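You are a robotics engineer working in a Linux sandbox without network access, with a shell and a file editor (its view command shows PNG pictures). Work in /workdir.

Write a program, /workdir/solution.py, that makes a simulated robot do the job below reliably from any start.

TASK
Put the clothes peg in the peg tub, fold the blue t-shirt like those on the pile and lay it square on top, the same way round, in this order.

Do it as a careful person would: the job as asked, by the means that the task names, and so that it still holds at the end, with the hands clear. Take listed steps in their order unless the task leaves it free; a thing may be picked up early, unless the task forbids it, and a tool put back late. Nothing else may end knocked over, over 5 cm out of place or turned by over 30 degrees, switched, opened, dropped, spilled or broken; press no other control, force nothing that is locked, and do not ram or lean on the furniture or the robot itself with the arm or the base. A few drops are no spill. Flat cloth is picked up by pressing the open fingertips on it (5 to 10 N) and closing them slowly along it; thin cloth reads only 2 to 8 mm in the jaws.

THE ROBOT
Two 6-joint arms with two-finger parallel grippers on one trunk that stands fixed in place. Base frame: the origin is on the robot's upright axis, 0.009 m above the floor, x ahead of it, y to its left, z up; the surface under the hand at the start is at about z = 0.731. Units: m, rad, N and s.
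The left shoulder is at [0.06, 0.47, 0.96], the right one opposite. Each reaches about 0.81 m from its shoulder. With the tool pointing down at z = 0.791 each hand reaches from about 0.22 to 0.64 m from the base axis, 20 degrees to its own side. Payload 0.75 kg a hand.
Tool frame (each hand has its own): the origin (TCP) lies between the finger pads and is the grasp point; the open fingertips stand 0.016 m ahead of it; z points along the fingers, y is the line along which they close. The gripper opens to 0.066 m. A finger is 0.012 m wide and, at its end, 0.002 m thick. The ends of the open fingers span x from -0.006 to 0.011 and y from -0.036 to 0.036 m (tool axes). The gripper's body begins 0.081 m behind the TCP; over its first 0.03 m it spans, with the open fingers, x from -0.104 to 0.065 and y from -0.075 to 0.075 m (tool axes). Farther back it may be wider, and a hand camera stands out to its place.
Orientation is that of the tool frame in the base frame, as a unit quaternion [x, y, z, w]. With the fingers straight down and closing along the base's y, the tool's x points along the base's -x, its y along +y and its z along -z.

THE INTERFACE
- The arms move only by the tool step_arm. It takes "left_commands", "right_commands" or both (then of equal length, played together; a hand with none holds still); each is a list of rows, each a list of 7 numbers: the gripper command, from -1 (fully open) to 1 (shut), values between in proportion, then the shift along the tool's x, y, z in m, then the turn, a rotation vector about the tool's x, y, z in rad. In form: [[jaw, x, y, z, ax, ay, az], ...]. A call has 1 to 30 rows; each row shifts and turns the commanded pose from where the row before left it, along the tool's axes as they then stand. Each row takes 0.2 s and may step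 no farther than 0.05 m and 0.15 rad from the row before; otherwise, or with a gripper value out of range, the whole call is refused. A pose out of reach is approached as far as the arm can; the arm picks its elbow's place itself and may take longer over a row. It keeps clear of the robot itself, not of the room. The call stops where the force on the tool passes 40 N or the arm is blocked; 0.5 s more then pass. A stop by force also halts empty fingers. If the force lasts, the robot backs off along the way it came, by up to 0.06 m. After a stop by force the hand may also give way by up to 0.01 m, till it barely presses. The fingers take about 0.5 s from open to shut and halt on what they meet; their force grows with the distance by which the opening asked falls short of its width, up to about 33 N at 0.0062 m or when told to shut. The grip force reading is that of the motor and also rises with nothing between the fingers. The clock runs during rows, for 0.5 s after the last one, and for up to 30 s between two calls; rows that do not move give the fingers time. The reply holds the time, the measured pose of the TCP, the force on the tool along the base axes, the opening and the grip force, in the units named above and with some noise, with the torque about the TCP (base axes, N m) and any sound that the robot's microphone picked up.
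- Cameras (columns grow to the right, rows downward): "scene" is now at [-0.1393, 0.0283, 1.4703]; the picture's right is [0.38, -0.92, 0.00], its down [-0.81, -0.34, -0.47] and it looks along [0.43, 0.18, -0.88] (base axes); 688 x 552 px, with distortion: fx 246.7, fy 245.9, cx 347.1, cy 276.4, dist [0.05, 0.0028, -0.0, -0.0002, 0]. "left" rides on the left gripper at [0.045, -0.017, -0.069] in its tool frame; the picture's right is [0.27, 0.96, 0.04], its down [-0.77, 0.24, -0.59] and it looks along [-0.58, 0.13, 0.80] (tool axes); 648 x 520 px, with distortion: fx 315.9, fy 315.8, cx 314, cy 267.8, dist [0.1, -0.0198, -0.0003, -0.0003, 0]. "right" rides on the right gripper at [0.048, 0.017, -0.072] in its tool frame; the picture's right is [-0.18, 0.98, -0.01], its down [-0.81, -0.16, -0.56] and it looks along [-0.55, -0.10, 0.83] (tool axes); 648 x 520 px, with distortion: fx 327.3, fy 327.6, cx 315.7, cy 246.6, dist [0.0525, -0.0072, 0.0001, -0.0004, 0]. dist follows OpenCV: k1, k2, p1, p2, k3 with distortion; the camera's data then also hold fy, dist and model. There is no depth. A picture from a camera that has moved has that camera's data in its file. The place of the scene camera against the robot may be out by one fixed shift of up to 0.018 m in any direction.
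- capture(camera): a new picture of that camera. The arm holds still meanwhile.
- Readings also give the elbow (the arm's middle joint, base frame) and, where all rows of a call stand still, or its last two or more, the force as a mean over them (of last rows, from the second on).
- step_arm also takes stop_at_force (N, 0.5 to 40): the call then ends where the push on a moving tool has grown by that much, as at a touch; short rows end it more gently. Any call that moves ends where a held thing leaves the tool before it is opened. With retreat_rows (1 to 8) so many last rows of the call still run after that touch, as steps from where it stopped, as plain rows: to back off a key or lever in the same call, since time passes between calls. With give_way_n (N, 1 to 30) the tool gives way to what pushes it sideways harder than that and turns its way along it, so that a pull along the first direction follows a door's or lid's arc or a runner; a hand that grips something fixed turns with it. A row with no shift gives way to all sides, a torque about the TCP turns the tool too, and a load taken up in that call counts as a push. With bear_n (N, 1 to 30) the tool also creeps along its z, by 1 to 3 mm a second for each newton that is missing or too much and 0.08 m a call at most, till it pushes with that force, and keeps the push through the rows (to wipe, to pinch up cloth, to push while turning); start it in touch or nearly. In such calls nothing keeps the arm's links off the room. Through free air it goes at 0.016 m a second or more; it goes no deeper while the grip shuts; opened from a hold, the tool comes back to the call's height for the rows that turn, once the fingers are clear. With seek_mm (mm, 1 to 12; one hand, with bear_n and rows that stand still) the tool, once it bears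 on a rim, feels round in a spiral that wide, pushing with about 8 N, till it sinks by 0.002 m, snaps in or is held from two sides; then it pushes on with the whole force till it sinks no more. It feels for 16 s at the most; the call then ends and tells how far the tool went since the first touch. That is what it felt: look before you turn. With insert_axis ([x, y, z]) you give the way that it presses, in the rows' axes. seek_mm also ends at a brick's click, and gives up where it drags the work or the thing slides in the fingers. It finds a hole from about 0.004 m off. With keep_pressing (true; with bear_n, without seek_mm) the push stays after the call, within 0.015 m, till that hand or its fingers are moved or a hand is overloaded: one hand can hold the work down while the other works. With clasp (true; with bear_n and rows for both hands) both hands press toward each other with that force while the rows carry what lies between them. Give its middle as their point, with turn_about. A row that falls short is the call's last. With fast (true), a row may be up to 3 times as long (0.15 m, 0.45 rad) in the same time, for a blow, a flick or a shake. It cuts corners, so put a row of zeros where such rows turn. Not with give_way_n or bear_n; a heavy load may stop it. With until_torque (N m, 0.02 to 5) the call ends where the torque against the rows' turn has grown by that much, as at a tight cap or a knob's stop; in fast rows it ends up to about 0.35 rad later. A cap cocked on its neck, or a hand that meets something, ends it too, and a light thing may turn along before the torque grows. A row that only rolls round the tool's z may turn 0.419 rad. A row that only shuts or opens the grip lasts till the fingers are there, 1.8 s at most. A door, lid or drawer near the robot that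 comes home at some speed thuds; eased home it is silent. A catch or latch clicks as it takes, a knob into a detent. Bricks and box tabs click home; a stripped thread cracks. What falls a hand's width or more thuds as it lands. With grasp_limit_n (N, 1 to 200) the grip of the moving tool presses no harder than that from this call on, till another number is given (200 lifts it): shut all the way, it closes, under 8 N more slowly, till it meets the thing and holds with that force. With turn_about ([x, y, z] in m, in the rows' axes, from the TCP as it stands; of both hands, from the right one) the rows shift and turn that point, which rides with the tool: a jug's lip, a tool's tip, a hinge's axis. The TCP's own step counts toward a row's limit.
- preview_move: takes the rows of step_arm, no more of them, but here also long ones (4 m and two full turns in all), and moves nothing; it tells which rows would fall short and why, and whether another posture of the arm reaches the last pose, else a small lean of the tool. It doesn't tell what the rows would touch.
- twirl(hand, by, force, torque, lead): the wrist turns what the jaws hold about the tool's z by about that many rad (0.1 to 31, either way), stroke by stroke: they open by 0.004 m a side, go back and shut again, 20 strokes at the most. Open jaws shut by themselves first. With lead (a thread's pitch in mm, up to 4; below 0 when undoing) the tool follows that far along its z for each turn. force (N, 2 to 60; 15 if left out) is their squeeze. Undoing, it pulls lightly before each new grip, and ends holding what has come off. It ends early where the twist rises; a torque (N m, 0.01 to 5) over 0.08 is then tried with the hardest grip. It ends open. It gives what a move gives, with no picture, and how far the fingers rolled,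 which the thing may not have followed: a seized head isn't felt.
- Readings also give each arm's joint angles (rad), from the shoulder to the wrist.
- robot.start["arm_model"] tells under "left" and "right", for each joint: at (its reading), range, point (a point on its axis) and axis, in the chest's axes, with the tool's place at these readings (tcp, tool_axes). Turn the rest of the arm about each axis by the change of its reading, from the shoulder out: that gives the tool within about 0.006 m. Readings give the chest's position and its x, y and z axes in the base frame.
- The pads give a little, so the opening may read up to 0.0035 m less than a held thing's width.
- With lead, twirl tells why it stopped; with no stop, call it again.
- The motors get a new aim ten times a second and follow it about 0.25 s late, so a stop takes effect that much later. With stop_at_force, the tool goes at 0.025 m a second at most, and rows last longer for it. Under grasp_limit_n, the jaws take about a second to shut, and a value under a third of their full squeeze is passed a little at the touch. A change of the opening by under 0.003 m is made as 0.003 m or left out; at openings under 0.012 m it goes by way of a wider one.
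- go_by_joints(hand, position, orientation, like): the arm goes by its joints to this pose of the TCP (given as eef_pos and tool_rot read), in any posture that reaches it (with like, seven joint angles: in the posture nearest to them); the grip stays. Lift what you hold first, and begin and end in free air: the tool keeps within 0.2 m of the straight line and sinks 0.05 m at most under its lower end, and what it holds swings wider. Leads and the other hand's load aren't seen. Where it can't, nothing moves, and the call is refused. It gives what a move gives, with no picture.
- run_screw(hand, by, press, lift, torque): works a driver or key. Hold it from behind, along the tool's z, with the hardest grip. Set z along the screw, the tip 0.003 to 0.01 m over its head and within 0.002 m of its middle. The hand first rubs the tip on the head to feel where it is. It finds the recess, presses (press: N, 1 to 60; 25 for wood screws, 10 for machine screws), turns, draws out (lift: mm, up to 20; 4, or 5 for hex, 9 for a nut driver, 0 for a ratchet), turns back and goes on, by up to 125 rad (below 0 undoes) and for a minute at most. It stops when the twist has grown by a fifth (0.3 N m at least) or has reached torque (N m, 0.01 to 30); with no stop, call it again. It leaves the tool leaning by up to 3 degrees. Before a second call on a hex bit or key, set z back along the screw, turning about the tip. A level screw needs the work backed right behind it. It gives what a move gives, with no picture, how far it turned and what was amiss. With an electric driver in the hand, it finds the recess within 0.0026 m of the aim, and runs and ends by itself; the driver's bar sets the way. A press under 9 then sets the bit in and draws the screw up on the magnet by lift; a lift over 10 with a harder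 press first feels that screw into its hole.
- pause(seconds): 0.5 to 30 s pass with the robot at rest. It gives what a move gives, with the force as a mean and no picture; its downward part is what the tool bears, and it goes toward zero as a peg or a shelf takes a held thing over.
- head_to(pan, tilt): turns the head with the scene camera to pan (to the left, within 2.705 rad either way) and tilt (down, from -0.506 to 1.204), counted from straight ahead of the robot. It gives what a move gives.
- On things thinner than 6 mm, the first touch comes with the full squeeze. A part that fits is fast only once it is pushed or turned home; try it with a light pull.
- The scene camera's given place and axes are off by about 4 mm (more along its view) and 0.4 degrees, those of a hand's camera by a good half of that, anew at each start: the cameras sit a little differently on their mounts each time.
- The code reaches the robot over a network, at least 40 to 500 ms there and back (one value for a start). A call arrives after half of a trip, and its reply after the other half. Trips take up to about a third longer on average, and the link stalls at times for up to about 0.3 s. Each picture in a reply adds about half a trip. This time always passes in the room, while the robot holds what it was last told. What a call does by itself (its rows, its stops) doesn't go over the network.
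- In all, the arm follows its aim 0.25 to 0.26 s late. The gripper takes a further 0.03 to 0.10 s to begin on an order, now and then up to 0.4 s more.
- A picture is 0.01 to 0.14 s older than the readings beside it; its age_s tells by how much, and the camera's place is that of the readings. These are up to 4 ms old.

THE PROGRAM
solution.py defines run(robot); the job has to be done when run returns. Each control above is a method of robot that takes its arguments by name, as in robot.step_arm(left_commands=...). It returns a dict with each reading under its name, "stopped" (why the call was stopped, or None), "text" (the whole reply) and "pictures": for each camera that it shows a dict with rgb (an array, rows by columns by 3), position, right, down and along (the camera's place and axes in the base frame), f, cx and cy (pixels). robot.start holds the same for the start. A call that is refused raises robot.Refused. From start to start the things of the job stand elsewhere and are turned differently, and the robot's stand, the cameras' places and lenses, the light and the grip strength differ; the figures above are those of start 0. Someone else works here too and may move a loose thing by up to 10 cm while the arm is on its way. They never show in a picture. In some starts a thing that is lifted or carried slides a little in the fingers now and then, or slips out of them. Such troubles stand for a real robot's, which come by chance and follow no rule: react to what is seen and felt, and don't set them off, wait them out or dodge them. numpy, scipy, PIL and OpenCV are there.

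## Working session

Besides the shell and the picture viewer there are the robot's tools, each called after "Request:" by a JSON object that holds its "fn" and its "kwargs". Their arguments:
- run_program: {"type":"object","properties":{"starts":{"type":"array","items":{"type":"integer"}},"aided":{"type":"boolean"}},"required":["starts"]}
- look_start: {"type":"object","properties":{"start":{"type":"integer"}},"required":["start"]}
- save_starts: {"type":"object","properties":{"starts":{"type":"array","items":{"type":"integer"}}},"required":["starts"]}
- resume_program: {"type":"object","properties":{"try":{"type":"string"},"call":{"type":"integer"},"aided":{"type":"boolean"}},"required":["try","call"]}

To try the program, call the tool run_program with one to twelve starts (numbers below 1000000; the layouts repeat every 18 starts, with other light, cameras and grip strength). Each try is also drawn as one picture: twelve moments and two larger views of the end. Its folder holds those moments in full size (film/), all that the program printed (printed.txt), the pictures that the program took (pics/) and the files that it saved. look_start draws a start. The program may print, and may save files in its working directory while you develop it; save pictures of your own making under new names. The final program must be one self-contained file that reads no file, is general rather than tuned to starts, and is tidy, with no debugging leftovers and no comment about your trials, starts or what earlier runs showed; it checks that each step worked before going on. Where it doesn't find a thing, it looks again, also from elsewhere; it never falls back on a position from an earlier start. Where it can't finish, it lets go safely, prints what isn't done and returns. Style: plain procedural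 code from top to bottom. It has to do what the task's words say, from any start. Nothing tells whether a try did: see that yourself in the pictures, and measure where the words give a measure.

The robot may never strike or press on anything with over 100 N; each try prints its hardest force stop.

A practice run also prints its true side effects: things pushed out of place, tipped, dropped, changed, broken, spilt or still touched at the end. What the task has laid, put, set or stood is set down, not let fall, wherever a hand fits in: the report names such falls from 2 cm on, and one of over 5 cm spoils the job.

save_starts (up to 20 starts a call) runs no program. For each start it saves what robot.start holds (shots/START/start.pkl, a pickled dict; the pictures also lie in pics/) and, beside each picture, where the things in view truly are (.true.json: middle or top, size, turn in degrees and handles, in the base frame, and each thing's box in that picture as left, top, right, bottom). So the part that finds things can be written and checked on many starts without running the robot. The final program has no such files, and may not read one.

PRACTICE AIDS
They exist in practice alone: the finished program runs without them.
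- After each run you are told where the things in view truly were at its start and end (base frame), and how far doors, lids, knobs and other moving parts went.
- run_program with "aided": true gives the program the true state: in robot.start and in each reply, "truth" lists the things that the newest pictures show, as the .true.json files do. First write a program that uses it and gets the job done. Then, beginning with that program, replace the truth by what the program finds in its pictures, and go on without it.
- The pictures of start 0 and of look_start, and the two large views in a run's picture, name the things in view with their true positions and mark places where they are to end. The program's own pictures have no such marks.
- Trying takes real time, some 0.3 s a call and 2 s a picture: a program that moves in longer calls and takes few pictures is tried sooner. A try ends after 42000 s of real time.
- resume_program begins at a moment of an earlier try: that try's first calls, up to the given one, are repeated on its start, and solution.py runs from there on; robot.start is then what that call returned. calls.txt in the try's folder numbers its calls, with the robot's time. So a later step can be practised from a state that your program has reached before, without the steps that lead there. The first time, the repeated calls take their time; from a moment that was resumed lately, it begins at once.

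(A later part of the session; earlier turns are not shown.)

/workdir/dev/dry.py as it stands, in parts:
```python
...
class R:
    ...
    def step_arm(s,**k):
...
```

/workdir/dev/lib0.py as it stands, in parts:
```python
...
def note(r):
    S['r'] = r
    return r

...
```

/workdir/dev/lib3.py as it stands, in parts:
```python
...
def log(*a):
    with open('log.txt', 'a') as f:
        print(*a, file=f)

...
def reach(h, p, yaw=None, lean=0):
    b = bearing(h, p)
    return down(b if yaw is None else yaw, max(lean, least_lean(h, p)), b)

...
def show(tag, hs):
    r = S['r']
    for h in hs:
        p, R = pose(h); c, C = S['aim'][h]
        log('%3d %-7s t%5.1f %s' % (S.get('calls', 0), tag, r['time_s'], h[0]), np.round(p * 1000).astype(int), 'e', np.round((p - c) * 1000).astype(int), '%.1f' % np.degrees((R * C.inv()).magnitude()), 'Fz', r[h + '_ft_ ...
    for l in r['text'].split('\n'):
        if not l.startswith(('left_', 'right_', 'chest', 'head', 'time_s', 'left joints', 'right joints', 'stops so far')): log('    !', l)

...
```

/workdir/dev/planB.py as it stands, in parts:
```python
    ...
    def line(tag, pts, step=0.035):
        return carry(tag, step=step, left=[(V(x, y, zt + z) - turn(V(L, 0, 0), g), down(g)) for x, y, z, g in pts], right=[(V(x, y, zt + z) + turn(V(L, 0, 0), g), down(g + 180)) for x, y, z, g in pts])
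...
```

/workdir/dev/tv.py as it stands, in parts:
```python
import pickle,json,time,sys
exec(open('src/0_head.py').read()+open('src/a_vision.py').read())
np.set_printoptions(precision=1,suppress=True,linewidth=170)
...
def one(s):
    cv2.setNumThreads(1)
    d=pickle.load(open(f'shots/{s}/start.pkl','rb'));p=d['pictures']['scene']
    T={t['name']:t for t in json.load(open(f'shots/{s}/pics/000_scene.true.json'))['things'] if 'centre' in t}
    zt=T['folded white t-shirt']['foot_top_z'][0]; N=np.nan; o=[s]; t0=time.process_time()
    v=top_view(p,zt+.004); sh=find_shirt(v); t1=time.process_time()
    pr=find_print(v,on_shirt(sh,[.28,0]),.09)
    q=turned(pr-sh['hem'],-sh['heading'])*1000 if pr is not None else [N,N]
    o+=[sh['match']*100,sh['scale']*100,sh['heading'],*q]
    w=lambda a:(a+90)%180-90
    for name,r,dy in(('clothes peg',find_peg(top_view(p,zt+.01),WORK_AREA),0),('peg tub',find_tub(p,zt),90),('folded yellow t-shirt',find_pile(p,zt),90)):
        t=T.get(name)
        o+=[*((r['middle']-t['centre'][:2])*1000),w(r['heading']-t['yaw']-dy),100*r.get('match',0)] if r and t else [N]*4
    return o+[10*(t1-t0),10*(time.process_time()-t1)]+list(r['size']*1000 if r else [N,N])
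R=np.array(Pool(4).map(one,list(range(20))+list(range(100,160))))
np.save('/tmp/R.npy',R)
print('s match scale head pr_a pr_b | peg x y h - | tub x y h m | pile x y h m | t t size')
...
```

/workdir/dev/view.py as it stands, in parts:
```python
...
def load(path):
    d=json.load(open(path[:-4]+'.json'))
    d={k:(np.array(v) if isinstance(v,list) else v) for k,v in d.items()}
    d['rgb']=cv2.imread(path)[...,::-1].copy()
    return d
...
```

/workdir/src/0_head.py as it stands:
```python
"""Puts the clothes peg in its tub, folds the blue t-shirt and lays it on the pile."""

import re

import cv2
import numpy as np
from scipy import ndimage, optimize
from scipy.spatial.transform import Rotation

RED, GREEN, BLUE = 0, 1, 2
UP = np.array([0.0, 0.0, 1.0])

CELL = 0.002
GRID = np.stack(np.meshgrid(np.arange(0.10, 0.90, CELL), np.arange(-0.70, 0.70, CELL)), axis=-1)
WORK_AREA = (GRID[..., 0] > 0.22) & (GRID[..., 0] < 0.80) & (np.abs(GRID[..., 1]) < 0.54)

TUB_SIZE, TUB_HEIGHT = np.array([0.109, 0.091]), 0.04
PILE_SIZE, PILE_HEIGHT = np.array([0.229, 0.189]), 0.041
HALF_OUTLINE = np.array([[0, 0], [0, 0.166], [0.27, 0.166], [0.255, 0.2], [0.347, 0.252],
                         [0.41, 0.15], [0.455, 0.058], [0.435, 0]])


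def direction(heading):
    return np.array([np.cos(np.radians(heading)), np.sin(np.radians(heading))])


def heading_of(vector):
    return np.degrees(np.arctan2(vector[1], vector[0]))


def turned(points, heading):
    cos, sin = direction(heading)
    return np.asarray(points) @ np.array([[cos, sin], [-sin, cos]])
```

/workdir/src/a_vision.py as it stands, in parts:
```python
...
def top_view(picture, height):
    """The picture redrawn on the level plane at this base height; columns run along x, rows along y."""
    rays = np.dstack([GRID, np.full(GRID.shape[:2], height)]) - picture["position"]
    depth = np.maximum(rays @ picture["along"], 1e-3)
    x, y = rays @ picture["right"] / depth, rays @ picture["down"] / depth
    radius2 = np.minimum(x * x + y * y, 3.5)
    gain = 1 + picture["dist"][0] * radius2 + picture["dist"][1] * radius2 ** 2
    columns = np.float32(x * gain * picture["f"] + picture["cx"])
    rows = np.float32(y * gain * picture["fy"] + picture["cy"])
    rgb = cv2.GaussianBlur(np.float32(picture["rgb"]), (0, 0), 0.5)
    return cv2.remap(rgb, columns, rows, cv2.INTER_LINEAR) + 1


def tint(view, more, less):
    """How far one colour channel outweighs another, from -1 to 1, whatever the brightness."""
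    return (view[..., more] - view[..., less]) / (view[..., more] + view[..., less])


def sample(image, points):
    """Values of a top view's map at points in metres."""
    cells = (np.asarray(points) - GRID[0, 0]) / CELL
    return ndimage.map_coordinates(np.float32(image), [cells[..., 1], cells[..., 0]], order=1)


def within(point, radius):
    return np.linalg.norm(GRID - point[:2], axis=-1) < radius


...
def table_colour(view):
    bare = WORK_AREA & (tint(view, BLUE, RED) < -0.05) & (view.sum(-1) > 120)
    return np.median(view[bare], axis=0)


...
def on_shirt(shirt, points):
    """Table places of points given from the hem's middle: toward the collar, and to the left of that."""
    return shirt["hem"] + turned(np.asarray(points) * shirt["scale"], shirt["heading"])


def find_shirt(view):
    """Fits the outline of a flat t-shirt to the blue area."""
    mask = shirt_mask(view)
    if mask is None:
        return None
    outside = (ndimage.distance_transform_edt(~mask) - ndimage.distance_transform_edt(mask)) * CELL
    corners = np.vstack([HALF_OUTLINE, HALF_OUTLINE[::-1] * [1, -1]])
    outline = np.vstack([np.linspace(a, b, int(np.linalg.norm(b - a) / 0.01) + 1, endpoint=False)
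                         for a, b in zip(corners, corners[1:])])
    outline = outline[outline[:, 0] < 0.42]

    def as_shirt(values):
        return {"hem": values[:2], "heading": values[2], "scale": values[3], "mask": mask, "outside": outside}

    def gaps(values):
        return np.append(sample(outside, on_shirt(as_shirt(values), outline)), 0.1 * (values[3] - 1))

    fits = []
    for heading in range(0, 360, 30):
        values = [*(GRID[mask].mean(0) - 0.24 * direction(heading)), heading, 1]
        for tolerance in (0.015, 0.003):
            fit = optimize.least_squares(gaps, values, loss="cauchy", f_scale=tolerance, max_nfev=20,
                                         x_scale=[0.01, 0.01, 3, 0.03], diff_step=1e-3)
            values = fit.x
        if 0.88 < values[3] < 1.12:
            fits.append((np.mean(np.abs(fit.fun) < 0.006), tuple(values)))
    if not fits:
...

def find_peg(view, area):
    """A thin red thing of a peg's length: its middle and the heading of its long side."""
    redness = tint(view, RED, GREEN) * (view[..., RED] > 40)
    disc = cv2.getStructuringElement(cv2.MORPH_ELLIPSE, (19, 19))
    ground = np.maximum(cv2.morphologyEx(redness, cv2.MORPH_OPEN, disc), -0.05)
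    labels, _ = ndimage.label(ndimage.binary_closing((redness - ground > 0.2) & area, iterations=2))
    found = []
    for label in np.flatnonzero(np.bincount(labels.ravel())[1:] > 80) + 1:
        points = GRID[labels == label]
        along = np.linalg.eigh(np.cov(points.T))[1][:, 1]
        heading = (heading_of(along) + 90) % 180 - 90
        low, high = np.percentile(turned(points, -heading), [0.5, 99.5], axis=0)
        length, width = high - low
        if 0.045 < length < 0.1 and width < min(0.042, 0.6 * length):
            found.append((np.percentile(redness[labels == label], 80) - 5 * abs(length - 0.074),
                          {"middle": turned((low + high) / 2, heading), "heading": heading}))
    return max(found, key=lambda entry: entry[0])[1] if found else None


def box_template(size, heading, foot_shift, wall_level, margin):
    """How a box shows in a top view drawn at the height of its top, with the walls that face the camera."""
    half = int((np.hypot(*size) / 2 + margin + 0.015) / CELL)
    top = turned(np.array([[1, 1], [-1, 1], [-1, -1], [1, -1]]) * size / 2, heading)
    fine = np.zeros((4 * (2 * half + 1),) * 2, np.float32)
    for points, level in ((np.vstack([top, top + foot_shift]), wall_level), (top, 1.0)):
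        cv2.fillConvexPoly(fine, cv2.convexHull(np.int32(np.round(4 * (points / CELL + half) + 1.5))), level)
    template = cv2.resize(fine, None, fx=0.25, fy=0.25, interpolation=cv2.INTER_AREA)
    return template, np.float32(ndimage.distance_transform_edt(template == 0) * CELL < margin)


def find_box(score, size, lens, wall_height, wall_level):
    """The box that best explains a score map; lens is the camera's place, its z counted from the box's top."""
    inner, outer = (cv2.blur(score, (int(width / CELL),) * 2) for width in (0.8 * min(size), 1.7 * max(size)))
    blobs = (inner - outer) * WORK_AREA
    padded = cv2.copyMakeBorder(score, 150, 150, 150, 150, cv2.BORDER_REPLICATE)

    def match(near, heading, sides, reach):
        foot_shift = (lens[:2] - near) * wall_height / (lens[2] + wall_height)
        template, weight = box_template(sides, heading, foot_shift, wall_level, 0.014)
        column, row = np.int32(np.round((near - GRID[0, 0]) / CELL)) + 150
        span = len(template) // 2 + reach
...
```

```bash
cd /workdir && python3 - <<'E'
import re
s=open('src/a_vision.py').read()
old=s[s.index("    fits = []\n"):s.index("def find_peg")]
new='''    middle = GRID[mask].mean(0)
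    values = min((np.array([*(middle - 0.23 * direction(heading)), heading, 1]) for heading in range(0, 360, 4)),
                 key=lambda guess: np.abs(gaps(guess)).sum())
    for tolerance in (0.01, 0.003):
        fit = optimize.least_squares(lambda change: gaps(values + (change - 1) * [1, 1, 300, 3]), np.ones(4),
                                     loss="cauchy", f_scale=tolerance, diff_step=5e-4, x_scale=0.01, max_nfev=40)
        values = values + (fit.x - 1) * [1, 1, 300, 3]
    return {**as_shirt(values), "match": np.mean(np.abs(fit.fun) < 0.006)}


'''
open('src/a_vision.py','w').write(s.replace(old,new))
s=open('dev/tv.py').read()
s=s.replace("zt=T['folded white t-shirt']['foot_top_z'][0]","zt=T['oil bottle']['foot_top_z'][0] if 'oil bottle' in T else T['clothes peg']['foot_top_z'][0]").replace('Pool(4)','Pool(2)')
open('dev/tv.py','w').write(s)
E
time OMP_NUM_THREADS=1 python3 dev/tv.py 2>&1 | tail -12
```

```text
s match scale head pr_a pr_b | peg x y h - | tub x y h m | pile x y h m | t t size
[  0  55  96 174 263  -6 -30  -7 -10   0 -23 -17  -4  74 -27 -25  -6  70   1  12 215 178]
[  4  60  97 175 265  -5 -23  -5  -6   0 -17  -9  -3  77 -24 -10  -5  71   1  12 215 178]
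[120  73  99 180 269   0 -12   4   1   0  -5  -2   0  88 -11   1   1  74   1  12 215 178]
[155  83 100 187 275   3  -2  15   7   0   8   9   7  92   1  11   4  77   1  13 215 178]
[159  84 101 188 277   5   7 717  49   0  18  12  13  92   5  17  89  79   1  13 215 189]
print missing [] bad 
peg missing [  0   4   6   7  18 101 103 104 111 112 115 126 128 130 133 137 138 143 146 147 148 151 155] bad [ 11 106 142 149]
tub missing [  5   6  15 104 105 106 111 113 118 123 125 136 141 149 150 159] bad [122]
pile missing [157] bad [ 18 102 106 130 133]
real	0m53.307s
user	1m43.744s
sys	0m0.603s
```

```bash
cd /workdir && cat > /tmp/v2.py <<'E'
import pickle,json,time,sys
exec(open('src/0_head.py').read()+open('src/a_vision.py').read())
def crop(a,c,h):
    j,i=np.int32((np.array(c[:2])-GRID[0,0])/CELL); a=a[i-h:i+h,j-h:j+h]
    a=np.uint8(np.clip(a if a.ndim==3 else np.dstack([a]*3),0,255)); return cv2.resize(a.transpose(1,0,2)[::-1,::-1],(150,150))
cols=[]
for s in (0,4,18,101,103,104,11,106,142,157):
    d=pickle.load(open(f'shots/{s}/start.pkl','rb'));p=d['pictures']['scene']
    T={t['name']:t for t in json.load(open(f'shots/{s}/pics/000_scene.true.json'))['things'] if 'centre' in t}
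    zt=T['oil bottle']['foot_top_z'][0]
    v=top_view(p,zt+.01); c=T.get('clothes peg',{'centre':[.5,-.2]})['centre']; r=tint(v,0,1)
    w=top_view(p,zt+.041); q=T.get('folded yellow t-shirt',{'centre':[.4,-.4]})['centre']; y=tint(w,1,2)-tint(table_colour(w),1,2)
    print(s,'peg' if 'clothes peg' in T else '-',np.round(r[within(np.array(c),.03)].max(),2),np.round(tint(table_colour(w),0,1),2))
    cols.append(np.vstack([crop(v,c,35),crop(r*400,c,35),crop(w,q,85),crop(y*600+40,q,85)]))
cv2.imwrite('dev/t.png',np.hstack(cols)[...,::-1])
E
python3 /tmp/v2.py
```

```text
0 peg 0.49 0.21
4 peg 0.6 0.15
18 peg 0.41 0.11
101 peg 0.47 0.12
103 peg 0.54 0.2
104 peg 0.46 0.15
11 peg 0.5 0.08
106 peg 0.47 0.09
142 peg 0.49 0.05
157 peg 0.5 0.07
```

View /workdir/dev/t.png

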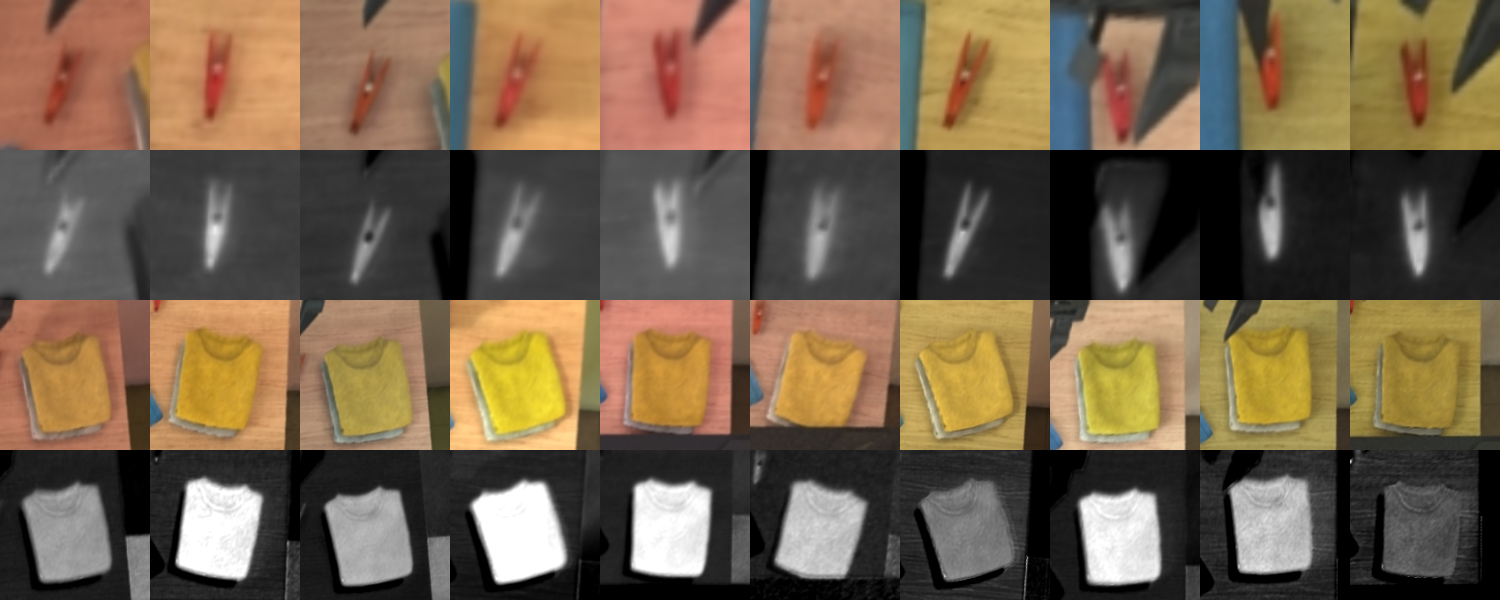

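```bash
cd /workdir && cat > /tmp/v3.py <<'E'
import pickle,json,time,sys
exec(open('src/0_head.py').read()+open('src/a_vision.py').read())
R=np.load('/tmp/R.npy'); A=[];B=[];C=[]
G=np.stack(np.meshgrid(np.arange(150,-150,-1)*.001,np.arange(150,-150,-1)*.001,indexing='ij'),-1)
H=np.stack(np.meshgrid(np.arange(500,-100,-2)*.001,np.arange(300,-300,-2)*.001,indexing='ij'),-1)
sz=[]
for r in R:
    s=int(r[0])
    d=pickle.load(open(f'shots/{s}/start.pkl','rb'));p=d['pictures']['scene']
    T={t['name']:t for t in json.load(open(f'shots/{s}/pics/000_scene.true.json'))['things'] if 'centre' in t}
    if np.isnan(r[14]) or abs(r[16])>10 or 'folded white t-shirt' not in T: continue
    t=T['folded yellow t-shirt']; wh=T['folded white t-shirt']; zt=wh['foot_top_z'][0]
    if s<18: print(s,t['centre'][:2],t['yaw']+90,t['size'],np.round(np.subtract(wh['centre'],t['centre'])*1000),wh['yaw']-t['yaw'])
    w=top_view(p,zt+.035); y=tint(w,1,2)-tint(table_colour(w),1,2); P=np.array(t['centre'][:2])+r[14:16]/1000+turned(G,t['yaw']+90)
    a=sample(y,P); A.append(a/a[100:200,100:200].mean()); b=sample(w[...,0],P); B.append(b/b[100:200,100:200].mean())
    if s%18 in(2,6):
        v=top_view(p,zt+.004); sh=find_shirt(v); C.append(sample(sh['mask'],on_shirt(sh,H)))
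ims=[np.uint8(np.clip(np.dstack([np.mean(x,0)]*3)*200,0,255)) for x in(A,B,C)]
ims=[cv2.resize(i,None,fx=1.6,fy=1.6) for i in ims]
for i in ims[:2]:
    for a in range(50,300,50):
        for b in range(50,300,50): cv2.circle(i,(int(a*1.6),int(b*1.6)),2,(255,0,0),-1)
for sg in(1,-1): cv2.polylines(ims[2],[np.int32(np.c_[.3-sg*HALF_OUTLINE[:,1],.5-HALF_OUTLINE[:,0]]*800)],False,(255,0,0))
cv2.imwrite('dev/t.png',np.hstack(ims)[...,::-1])
E
python3 /tmp/v3.py
```

```text
0 [0.413, -0.313] 11.0 [0.189, 0.229, 0.021] [ -1.   7. -21.] -3.0
1 [0.395, -0.312] 13.0 [0.189, 0.229, 0.021] [ -1.   8. -21.] -2.0
2 [0.37, -0.349] -7.0 [0.189, 0.229, 0.021] [ -2.  -3. -21.] -3.0
3 [0.405, -0.332] 18.0 [0.189, 0.229, 0.021] [ -2.   9. -21.] -3.0
4 [0.379, -0.334] -10.0 [0.189, 0.229, 0.021] [ -1.  -2. -22.] -3.0
5 [0.377, -0.36] -8.0 [0.189, 0.229, 0.021] [ -2.   0. -21.] -3.0
6 [0.366, -0.365] -4.0 [0.189, 0.229, 0.021] [ -2.   3. -21.] -3.0
7 [0.49, -0.296] 14.0 [0.189, 0.229, 0.021] [ -1.   9. -21.] -3.0
8 [0.329, -0.361] 4.0 [0.189, 0.229, 0.021] [  1.   6. -22.] -3.0
9 [0.429, -0.324] -2.0 [0.189, 0.229, 0.021] [ -2.   0. -22.] -2.0
10 [0.45, -0.346] 1.0 [0.189, 0.229, 0.021] [ -2.   4. -21.] -3.0
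11 [0.383, -0.418] 16.0 [0.189, 0.229, 0.021] [ -2.   4. -21.] -2.0
12 [0.421, -0.323] 6.0 [0.189, 0.229, 0.021] [  0.   5. -21.] -3.0
13 [0.339, -0.333] -4.0 [0.189, 0.229, 0.021] [ -1.   0. -21.] -3.0
14 [0.315, -0.41] -16.0 [0.189, 0.229, 0.021] [ -2.  -1. -22.] -2.0
15 [0.344, -0.365] -1.0 [0.189, 0.229, 0.021] [  1.   4. -22.] -3.0
16 [0.451, -0.335] 5.0 [0.189, 0.229, 0.021] [  0.   6. -21.] -3.0
17 [0.441, -0.367] 6.0 [0.189, 0.229, 0.021] [  0.   5. -21.] -3.0
```

View /workdir/dev/t.png

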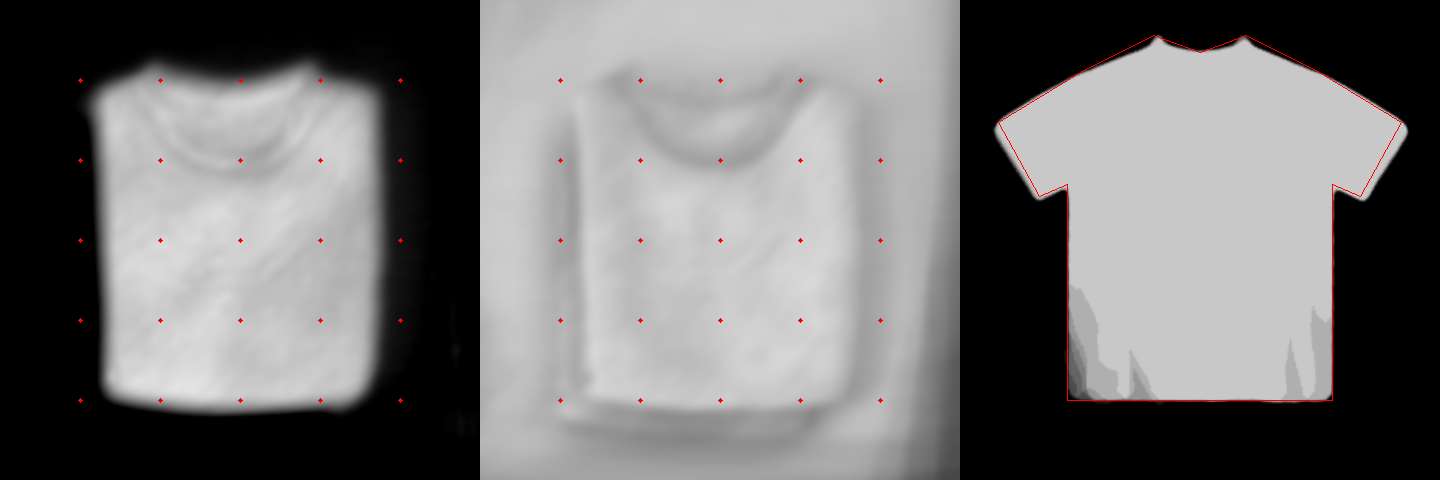

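```bash
cd /workdir && python3 - <<'E'
s=open('src/0_head.py').read()
old=s[s.index("TUB_SIZE"):s.index("def direction")]
new='''# Left halves of the things' outlines, as (along, across) in metres.
TUB_OUTLINE = np.array([[-0.0545, 0], [-0.0545, 0.04], [-0.049, 0.0455], [0.049, 0.0455], [0.0545, 0.04], [0.0545, 0]])
PILE_OUTLINE = np.array([[-0.109, 0], [-0.105, 0.07], [-0.095, 0.084], [0.088, 0.09], [0.1, 0.065], [0.11, 0.05],
                         [0.097, 0.028], [0.093, 0]])
SHIRT_OUTLINE = np.array([[0, 0], [0, 0.166], [0.265, 0.166], [0.25, 0.203], [0.34, 0.26], [0.405, 0.15],
                          [0.44, 0.072], [0.455, 0.057], [0.435, 0]])
TUB_HEIGHT, PILE_HEIGHT = 0.04, 0.041


'''
s=s.replace(old,new)+'''def mirrored(half_outline):
    return np.vstack([half_outline, half_outline[::-1] * [1, -1]])


'''
open('src/0_head.py','w').write(s)
s=open('src/a_vision.py').read()
s=s.replace("np.vstack([HALF_OUTLINE, HALF_OUTLINE[::-1] * [1, -1]])","mirrored(SHIRT_OUTLINE)")
s=s[:s.index("def find_peg")]+'''def find_peg(view, area):
    """A thin red thing of a peg's length: its middle and the heading of its long side."""
    redness = np.maximum(tint(view, RED, GREEN), -0.05) * (view[..., RED] > 40)
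    redness = cv2.morphologyEx(redness, cv2.MORPH_TOPHAT, cv2.getStructuringElement(cv2.MORPH_ELLIPSE, (19, 19)))
    found = []
    for _ in range(5):
        peak = np.argmax(cv2.blur(redness, (3, 3)) * area)
        level, around = redness.flat[peak], within(GRID.reshape(-1, 2)[peak], 0.09)
        if level < 0.15:
            break
        labels, _ = ndimage.label(ndimage.binary_closing((redness > 0.38 * level) & around, iterations=3))
        blob = labels == labels.flat[peak]
        area = area & ~ndimage.binary_dilation(blob, iterations=3)
        if blob.sum() < 100:
            continue
        heading = (heading_of(np.linalg.eigh(np.cov(GRID[blob].T))[1][:, 1]) + 90) % 180 - 90
        low, high = np.percentile(turned(GRID[blob], -heading), [0.5, 99.5], axis=0)
        length, width = high - low
        if 0.05 < length < 0.1 and 0.01 < width < 0.5 * length:
            found.append((level - 10 * abs(length - 0.072), heading, turned((low + high) / 2, heading)))
    if not found:
        return None
    _, heading, middle = max(found, key=lambda entry: entry[0])
    return {"middle": middle, "heading": heading}


def draw_template(outline, foot_shift, wall_level):
    """How a thing shows in a top view at the height of its top, with the walls that face the camera."""
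    half = int((np.linalg.norm(outline, axis=1).max() + np.linalg.norm(foot_shift) + 0.015) / CELL)
    top, foot = (np.int32(np.round(4 * (points / CELL + half) + 1.5)) for points in (outline, outline + foot_shift))
    fine = np.zeros((8 * half + 4, 8 * half + 4), np.float32)
    cv2.fillConvexPoly(fine, cv2.convexHull(np.vstack([top, foot])), wall_level)
    cv2.fillPoly(fine, [top], 1.0)
    template = cv2.resize(fine, None, fx=0.25, fy=0.25, interpolation=cv2.INTER_AREA)
    weight = cv2.dilate(np.float32(template > 0), cv2.getStructuringElement(cv2.MORPH_ELLIPSE, (15, 15)))
    return cv2.GaussianBlur(template, (0, 0), 1), weight


def find_shape(score, half_outline, headings, lens, wall_height=0.0, wall_level=0.0):
    """Where an outline best explains a score map; lens is the camera's place, its z counted from the thing's top."""
    outline = mirrored(half_outline)
    length, width = np.ptp(outline, axis=0)
    inner, outer = (cv2.blur(score, (int(side / CELL),) * 2) for side in (0.8 * width, 1.7 * length))
    blobs = (inner - outer) * WORK_AREA
    padded = cv2.copyMakeBorder(score, 150, 150, 150, 150, cv2.BORDER_REPLICATE)

    def match(near, heading, scale, reach):
        foot_shift = (lens[:2] - near) * wall_height / (lens[2] + wall_height)
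        template, weight = draw_template(turned(outline * scale, heading), foot_shift, wall_level)
        column, row = np.int32(np.round((near - GRID[0, 0]) / CELL)) + 150
        span = len(template) // 2 + reach
        window = padded[row - span:row + span + 1, column - span:column + span + 1]
        result = cv2.matchTemplate(window, template, cv2.TM_CCOEFF_NORMED, mask=weight)
        _, quality, _, cell = cv2.minMaxLoc(np.where(np.abs(result) <= 1, result, 0))
        middle = GRID[0, 0] + CELL * (np.array([column, row]) - 150 + cell - reach)
        return {"match": quality, "middle": middle, "heading": heading, "scale": scale}

    def best(shapes):
        return max(shapes, key=lambda shape: shape["match"])

    shapes = []
    for _ in range(3):
        near = GRID.reshape(-1, 2)[np.argmax(blobs)]
        blobs = blobs * ~within(near, width)
        shapes += [match(near, heading, (1, 1), 15) for heading in headings]
    shape = best(shapes)
    for step in (3, 1):
        shape = best(match(shape["middle"], shape["heading"] + step * k, shape["scale"], 3) for k in range(-3, 4))
        shape = best(match(shape["middle"], shape["heading"], (along, across), 3)
                     for along in (0.96, 1, 1.04) for across in (0.96, 1, 1.04))
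    return shape if shape["match"] > 0.7 else None


def find_tub(picture, table):
    view = top_view(picture, table + TUB_HEIGHT)
    blueness = tint(view, BLUE, RED)
    paleness = np.clip(blueness - tint(table_colour(view), BLUE, RED), -0.03, 0.35)
    paleness[ndimage.binary_dilation(blueness > 0.15, iterations=4)] = 0
    lens = picture["position"] - UP * (table + TUB_HEIGHT)
    return find_shape(paleness, TUB_OUTLINE, range(-90, 90, 10), lens, TUB_HEIGHT, 0.55)


def find_pile(picture, table):
    """The pile's yellow top shirt; its heading points to the collar."""
    view = top_view(picture, table + PILE_HEIGHT - 0.006)
    yellowness = np.clip(tint(view, GREEN, BLUE) - tint(table_colour(view), GREEN, BLUE), 0, 0.5)
    return find_shape(yellowness, PILE_OUTLINE, range(-180, 180, 6), picture["position"])


'''
open('src/a_vision.py','w').write(s)
s=open('dev/tv.py').read()
s=s.replace("r['size']*1000","np.array(r['scale'])*100").replace("w(r['heading']-t['yaw']-dy)","(w if 'peg' in name else float)(r['heading']-t['yaw']-dy)")
open('dev/tv.py','w').write(s)
E
time OMP_NUM_THREADS=1 python3 dev/tv.py 2>&1 | tail -12
```

```text
s match scale head pr_a pr_b | peg x y h - | tub x y h m | pile x y h m | t t size
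[  0  31  86 174 193 -41 -27  -6 -10   0 -23 -17  -5  76 -26  -7  -1  79   1  14  96  96]
[  4  68  98 175 264  -2 -22  -4  -2   0 -17 -11  -3  80 -22  -5   0  90   1  14  96  96]
[120  77  99 180 269   0 -12   4   0   0  -5  -2   0  91 -10   4   1  96   1  15 100  96]
[155  97 101 186 274   1  -2  12   1   0   8   9   5  94  -1  13   2  97   1  15 100 100]
[159  99 102 332 277   1   8  18   3   0  16  12  14  94   3  18   3  97   1  15 100 104]
print missing [] bad 
peg missing [  6 130] bad [106]
tub missing [  5   6  15 104 105 106 111 113 118 123 125 136 141 149 150 159] bad [116 122]
pile missing [] bad [130]
real	1m3.469s
user	2m3.601s
sys	0m0.677s
```

```bash
cd /workdir && python3 - <<'E'
s=open('src/a_vision.py').read()
old=s[s.index("    middle = GRID[mask].mean(0)\n"):s.index("def find_peg")]
new='''    middle, units, fits = GRID[mask].mean(0), np.array([1, 1, 300, 3]), []
    for headings in np.arange(-44, 316, 4).reshape(6, -1):
        values = min((np.array([*(middle - 0.23 * direction(heading)), heading, 1]) for heading in headings),
                     key=lambda guess: np.abs(gaps(guess)).sum())
        for tolerance in (0.01, 0.003):
            fit = optimize.least_squares(lambda change: gaps(values + (change - 1) * units), np.ones(4),
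                                         loss="cauchy", f_scale=tolerance, diff_step=5e-4, x_scale=0.01, max_nfev=30)
            values = values + (fit.x - 1) * units
        fits.append({**as_shirt(values), "match": np.mean(np.abs(fit.fun) < 0.006)})
    return max(fits, key=lambda shirt: shirt["match"])


'''
open('src/a_vision.py','w').write(s.replace(old,new))
E
cat > /tmp/v4.py <<'E'
import pickle,json,time,sys
exec(open('src/0_head.py').read()+open('src/a_vision.py').read())
ims=[]
H=np.stack(np.meshgrid(np.arange(190,480,1)*.001,np.arange(-30,290,1)*.001,indexing='ij'),-1)
for s in range(18):
    d=pickle.load(open(f'shots/{s}/start.pkl','rb'));p=d['pictures']['scene']
    v=top_view(p,.742); sh=find_shirt(v); a,b=on_shirt(sh,[[.405,.095],[.04,.095]])+[.008,0]
    print(s,'%.2f %.0f'%(sh['match'],sh['heading']),a.round(3),b.round(3),'%.3f'%np.hypot(*(b-[.06,-.47])))
    if s in(0,3,5,8,9,10,15,2):
        im=np.uint8(np.dstack([sample(v[...,k],on_shirt(sh,H)) for k in range(3)]).clip(0,255))
        cv2.polylines(im,[np.int32(np.c_[SHIRT_OUTLINE[:,1]+.03,SHIRT_OUTLINE[:,0]-.19]*1000)],False,(255,0,0))
        cv2.line(im,(125-22,215),(125+22,215),(255,255,255),2); cv2.putText(im,str(s),(270,20),0,.6,(255,255,255),2); ims.append(im)
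cv2.imwrite('dev/t.png',np.vstack([np.hstack(ims[:4]),np.hstack(ims[4:])])[...,::-1])
E
python3 /tmp/v4.py
```

```text
0 0.68 184 [ 0.251 -0.002] [0.605 0.022] 0.734
1 0.71 186 [ 0.257 -0.028] [0.612 0.012] 0.733
2 0.98 181 [ 0.264 -0.028] [ 0.631 -0.021] 0.727
3 0.74 184 [ 0.258 -0.032] [ 0.616 -0.01 ] 0.721
4 0.82 178 [ 0.255 -0.044] [ 0.62  -0.054] 0.698
5 0.75 175 [ 0.251 -0.044] [ 0.609 -0.075] 0.677
6 0.84 176 [ 0.264 -0.063] [ 0.624 -0.089] 0.681
7 0.97 184 [ 0.246 -0.012] [0.607 0.016] 0.732
8 0.78 179 [ 0.254 -0.062] [ 0.616 -0.069] 0.686
9 0.70 181 [ 0.248 -0.045] [ 0.607 -0.038] 0.697
10 1.00 123 [-1.179 -0.39 ] [-0.979 -0.695] 1.063
11 0.80 177 [ 0.251 -0.112] [ 0.617 -0.134] 0.651
12 0.96 183 [ 0.25  -0.032] [ 0.611 -0.012] 0.716
13 0.72 180 [ 0.238 -0.035] [ 0.599 -0.035] 0.693
14 0.79 175 [ 0.24  -0.117] [ 0.598 -0.151] 0.625
15 0.80 175 [ 0.237 -0.05 ] [ 0.598 -0.08 ] 0.664
16 0.79 182 [ 0.256 -0.053] [ 0.619 -0.043] 0.704
17 0.70 182 [ 0.266 -0.081] [ 0.627 -0.067] 0.696
```

View /workdir/dev/t.png

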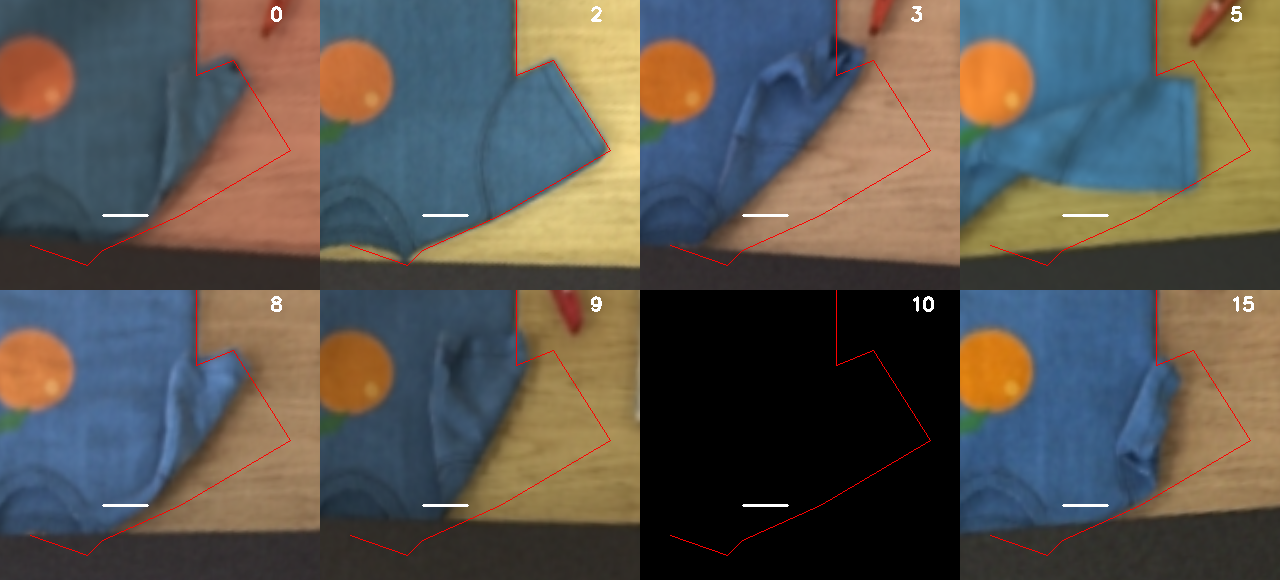

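```bash
cd /workdir && python3 - <<'E'
s=open('src/a_vision.py').read()
s=s.replace("[cells[..., 1], cells[..., 0]], order=1)","[cells[..., 1], cells[..., 0]], order=1, mode=\"nearest\")")
open('src/a_vision.py','w').write(s)
s=open('src/0_head.py').read()
s=s.replace('''TUB_HEIGHT, PILE_HEIGHT = 0.04, 0.041
''','''TUB_HEIGHT, PILE_HEIGHT, CLOTH = 0.04, 0.041, 0.003
PRINT_PLACE = (0.27, 0)
ROUGH_TABLE_HEIGHT = 0.74

UPPER_ARM, FOREARM, HAND, FINGERTIP = 0.3058, 0.3, 0.2157, 0.016
MOST_STRETCH, MOST_SHOULDER_PITCH = 0.591, 1.378
JOINT_FRICTION = np.array([0.004, 0.010, 0.010])
FINGERS_DOWN = Rotation.from_quat([0, 1, 0, 0])
WIDE = 0.066
''')
open('src/0_head.py','w').write(s)
E
cat > src/b_motion.py <<'E'
# ---------------------------------------------------------------- moving
# A pose is [x, y, z, yaw, lean_x, lean_y]: the middle of the fingertips as the scene camera places it, with z
# counted from the table, then the hand's turn about the vertical and the lean of its fingers in degrees.

def pose(point, height, yaw=0.0, lean=0.0):
    return np.array([point[0], point[1], height, yaw, *(lean * direction(yaw))])


def raised(aim, by):
    return aim + [0, 0, by, 0, 0, 0]


def rotation_of(aim):
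    lean = Rotation.from_rotvec(np.radians([aim[5], -aim[4], 0]))
    return lean * Rotation.from_rotvec(np.radians([0, 0, aim[3]])) * FINGERS_DOWN


def from_shoulder(arm, point):
    return point[:2] + arm["shift"][:2] - arm["shoulder"][:2]


def wrist_of(arm, aims):
    """The wrist's place, counted from the shoulder."""
    lean = np.radians(aims[..., 4:])
    angle = np.linalg.norm(lean, axis=-1, keepdims=True)
    fingers = np.concatenate([lean * np.sinc(angle / np.pi), -np.cos(angle)], axis=-1)
    return aims[..., :3] + arm["shift"] - HAND * fingers - arm["shoulder"]


def joint_angles(wrist):
    """The arm's swing, the upper arm's pitch from the vertical and the elbow's bend."""
    span = np.linalg.norm(wrist, axis=-1)
    at_shoulder = np.arccos(np.clip((UPPER_ARM ** 2 + span ** 2 - FOREARM ** 2) / (2 * UPPER_ARM * span), -1, 1))
    at_elbow = np.arccos(np.clip((UPPER_ARM ** 2 + FOREARM ** 2 - span ** 2) / (2 * UPPER_ARM * FOREARM), -1, 1))
    swing = np.arctan2(wrist[..., 1], wrist[..., 0])
    return np.stack([swing, np.arccos(wrist[..., 2] / span) - at_shoulder, np.pi - at_elbow], axis=-1)


def reachable(arm, aims):
    wrist = wrist_of(arm, aims)
    return (np.linalg.norm(wrist, axis=-1) < MOST_STRETCH) & (joint_angles(wrist)[..., 1] < MOST_SHOULDER_PITCH)


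def into_reach(arm, aim):
    """The pose, leaning away from the shoulder as far as the reach demands, and drawn in if that is not enough."""
    outward = direction(heading_of(from_shoulder(arm, aim)))
    options = aim + np.outer(np.arange(0, 85, 0.5), [0, 0, 0, 0, *outward])
    for _ in range(100):
        if reachable(arm, options).any():
            return options[np.argmax(reachable(arm, options))]
        options[:, :2] -= 0.003 * outward
        if _ == 2: log("    ! drawn in", arm["side"], aim.round(3))  #DBG
    return aim


def command_for(arm, aim):
    """The TCP pose to ask for, so that the soft joints come to rest at this pose and press as wanted."""
    aim = into_reach(arm, aim)
    rotation, tip, wrist = rotation_of(aim), aim[:3] + arm["shift"] - arm["shoulder"], wrist_of(arm, aim)
    angles = joint_angles(wrist)
    arm["slack"] = np.clip(arm["slack"] + (angles - arm.get("angles", angles)) / 0.008, -1, 1)
    arm["angles"] = angles
    outward = np.array([np.cos(angles[0]), np.sin(angles[0]), 0])
    sideways = np.cross(UP, outward)
    elbow = UPPER_ARM * (np.sin(angles[1]) * outward + np.cos(angles[1]) * UP)
    upper_lever, fore_lever = elbow @ outward, (wrist - elbow) @ outward
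    extra = JOINT_FRICTION * arm["slack"] - [0, 0.048 * upper_lever + 0.04 * fore_lever, 0.048 * fore_lever]
    extra += arm["push"] * np.array([0, tip @ outward / 265, (tip - elbow) @ outward / 227])
    position = tip - rotation.apply(UP * FINGERTIP)
    for pivot, vector in ((wrist, np.cross(UP, tip - wrist) * arm["push"] / 100), (elbow, sideways * extra[2]),
                          (0, sideways * extra[1] + UP * extra[0])):
        turn = Rotation.from_rotvec(vector)
        position, rotation = pivot + turn.apply(position - pivot), turn * rotation
    return position + arm["shoulder"], rotation


def reading(arm, name):
    return np.array(arm["reply"][f"{arm['side']}_{name}"])


def tool_pose(arm):
    return reading(arm, "eef_pos"), Rotation.from_quat(reading(arm, "tool_rot"))


def fingertips(arm):
    position, rotation = tool_pose(arm)
    return position + rotation.apply(UP * FINGERTIP) - arm["shift"]


def holds(arm):
    return reading(arm, "gripper_width") > 0.0008


def new_arm(robot, side):
    sign = 1 if side == "left" else -1
    arm = {"robot": robot, "side": side, "sign": sign, "shoulder": np.array([0.06, 0.47 * sign, 0.96]),
           "shift": UP * ROUGH_TABLE_HEIGHT, "reply": robot.start, "opening": WIDE, "slack": 0, "push": 0}
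    arm["aim"] = np.append(fingertips(arm), [0, 0, 0])
    arm["command"] = command_for(arm, arm["aim"])[0], FINGERS_DOWN
    return arm


def rows_to(arms, aims):
    """The rows, as many for each hand, that take the commanded poses on to these aims."""
    goals = [command_for(arm, aim) for arm, aim in zip(arms, aims)]
    shifts = [goal[0] - arm["command"][0] for arm, goal in zip(arms, goals)]
    turns = [(arm["command"][1].inv() * goal[1]).as_rotvec() for arm, goal in zip(arms, goals)]
    count = 1 + int(max(np.linalg.norm(shifts, axis=1).max() / 0.0495, np.linalg.norm(turns, axis=1).max() / 0.149))
    rows = []
    for arm, goal, shift, turn in zip(arms, goals, shifts, turns):
        axes = arm["command"][1] * Rotation.from_rotvec(np.outer(np.arange(count) / count, turn))
        jaw = float(1 - 2 * arm["opening"] / WIDE)
        rows.append([[jaw, *step, *(turn / count).tolist()] for step in axes.inv().apply(shift / count).tolist()])
        arm["command"] = goal
    return list(zip(*rows))


def move(arms, path, step=0.04, opening=None):
    """Takes the hands along a path whose every entry holds a pose for each of them."""
    aims, last = [], np.array([arm["aim"] for arm in arms])
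    for goal in np.reshape(path, (-1, len(arms), 6)):
        change = goal - last
        count = max(np.linalg.norm(change[:, :3], axis=1).max() / step, np.linalg.norm(change[:, 3:], axis=1).max() / 7)
        aims += list(np.linspace(last, goal, int(count) + 2)[1:])
        last = goal
    for arm in arms:
        arm["opening"] = arm["opening"] if opening is None else opening
    done, setbacks = 0, 0
    while done < len(aims):
        rows, reached = [], []
        while done < len(aims) and len(rows) < 24:
            new_rows = rows_to(arms, aims[done])
            done += 1
            rows, reached = rows + new_rows, reached + [done] * len(new_rows)
        commands = {f"{arm['side']}_commands": [row[k] for row in rows[:30]] for k, arm in enumerate(arms)}
        reply = arms[0]["robot"].step_arm(**commands)
        cut_short = re.search(r"(stopped in|out of reach.*?) row (\d+)", reply["text"])
        if cut_short:
            done, setbacks = reached[max(0, min(int(cut_short[2]), len(rows)) - 1)], setbacks + 1
        for arm, aim in zip(arms, aims[done - 1]):
            arm["reply"], arm["aim"] = reply, aim
            if reply["stopped"]:
                arm["command"] = tool_pose(arm)
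            elif cut_short or len(rows) > 30:
                arm["command"] = command_for(arm, aim)
                trim(arm, 1.0)
        note(arms, reply)  #DBG
        if setbacks > 6 or re.search("force on the tool passed|was blocked", reply["text"]):
            raise RuntimeError("an arm could not go its way")


def trim(arm, turn_share=0.3):
    """Makes the next move good for what the hand now lacks of its aim."""
    aim = into_reach(arm, arm["aim"])
    turn = Rotation.from_rotvec((tool_pose(arm)[1] * rotation_of(aim).inv()).as_rotvec() * turn_share)
    arm["command"] = arm["command"][0] + fingertips(arm) - aim[:3], turn * arm["command"][1]


def set_jaws(arms, opening):
    move(arms, [arm["aim"] for arm in arms], opening=opening)


def rise(arms, by):
    for arm in arms:
        arm["push"] = 0
    move(arms, [raised(arm["aim"], by) for arm in arms])


def press(arms, force):
    """Lowers the hovering fingertips until they press on the table with about this force."""
    free = [np.clip(reading(arm, "ft_force")[2], -1, 3) for arm in arms]
    for arm in arms:
        trim(arm)
        arm["push"] = 0.7 * force
    move(arms, [raised(arm["aim"], 0.008 - arm["aim"][2]) for arm in arms], step=0.01)
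    for _ in range(12):
        light = [arm for arm, zero in zip(arms, free) if reading(arm, "ft_force")[2] - zero < 0.8 * force]
        if not light:
            show("press", arms, np.round(free, 1))  #DBG
            return
        move(light, [raised(arm["aim"], -0.003) for arm in light])
    raise RuntimeError("the fingers did not find the table")


def park(arms):
    """Takes the hands up and out of the scene camera's view."""
    homes = [pose((0.36, 0.51 * arm["sign"]), 0.25) for arm in arms]
    ways = [0.75 * arm["aim"] + 0.25 * home for arm, home in zip(arms, homes)]
    move(arms, [[raised(way, max(0, 0.2 - way[2])) for way in ways], homes], step=0.047)


def capture(arm):
    """A picture from the hand's camera, placed in the frame of the poses."""
    picture = arm["robot"].capture(camera=arm["side"])["pictures"][arm["side"]]
    return {**picture, "position": picture["position"] - arm["shift"]}


def look(arms):
    """A picture from the scene camera, placed in the frame of the poses."""
    picture = arms[0]["robot"].capture(camera="scene")["pictures"]["scene"]
    return {**picture, "position": picture["position"] - UP * np.mean([arm["shift"][2] for arm in arms])}


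E
python3 - <<'E'
s=open('/workdir/src/a_vision.py').read()
s=s.replace("def find_tub(picture, table)","def find_tub(picture)").replace("def find_pile(picture, table)","def find_pile(picture)").replace("(table + TUB_HEIGHT)","TUB_HEIGHT").replace("table + ","").replace("at this base height","at this height")
open('/workdir/src/a_vision.py','w').write(s)
E
python3 - <<'E'
import json,glob
f=sorted(glob.glob('/workdir/runs/019_start110/pics/*scene.json'))[1]; print(open(f).read()[:400].replace('\n',''))
E
cd /workdir; W=500 B="(0.15,0.85,-0.65,0.65)" K=scene python3 dev/view.py runs/019_start11[013]
```

```text
{"position": [-0.1232, -0.0001, 1.4806], "right": [-0.0004, -1.0, 0.0], "down": [-0.814, 0.0003, -0.5808], "along": [0.5808, -0.0002, -0.814], "f": 282.8, "cx": 346.6, "cy": 288.3, "fy": 283.1, "dist": [0.0795, -0.0216, -0.0005, -0.0013, 0], "model": "radial", "age_s": 0.037}
```

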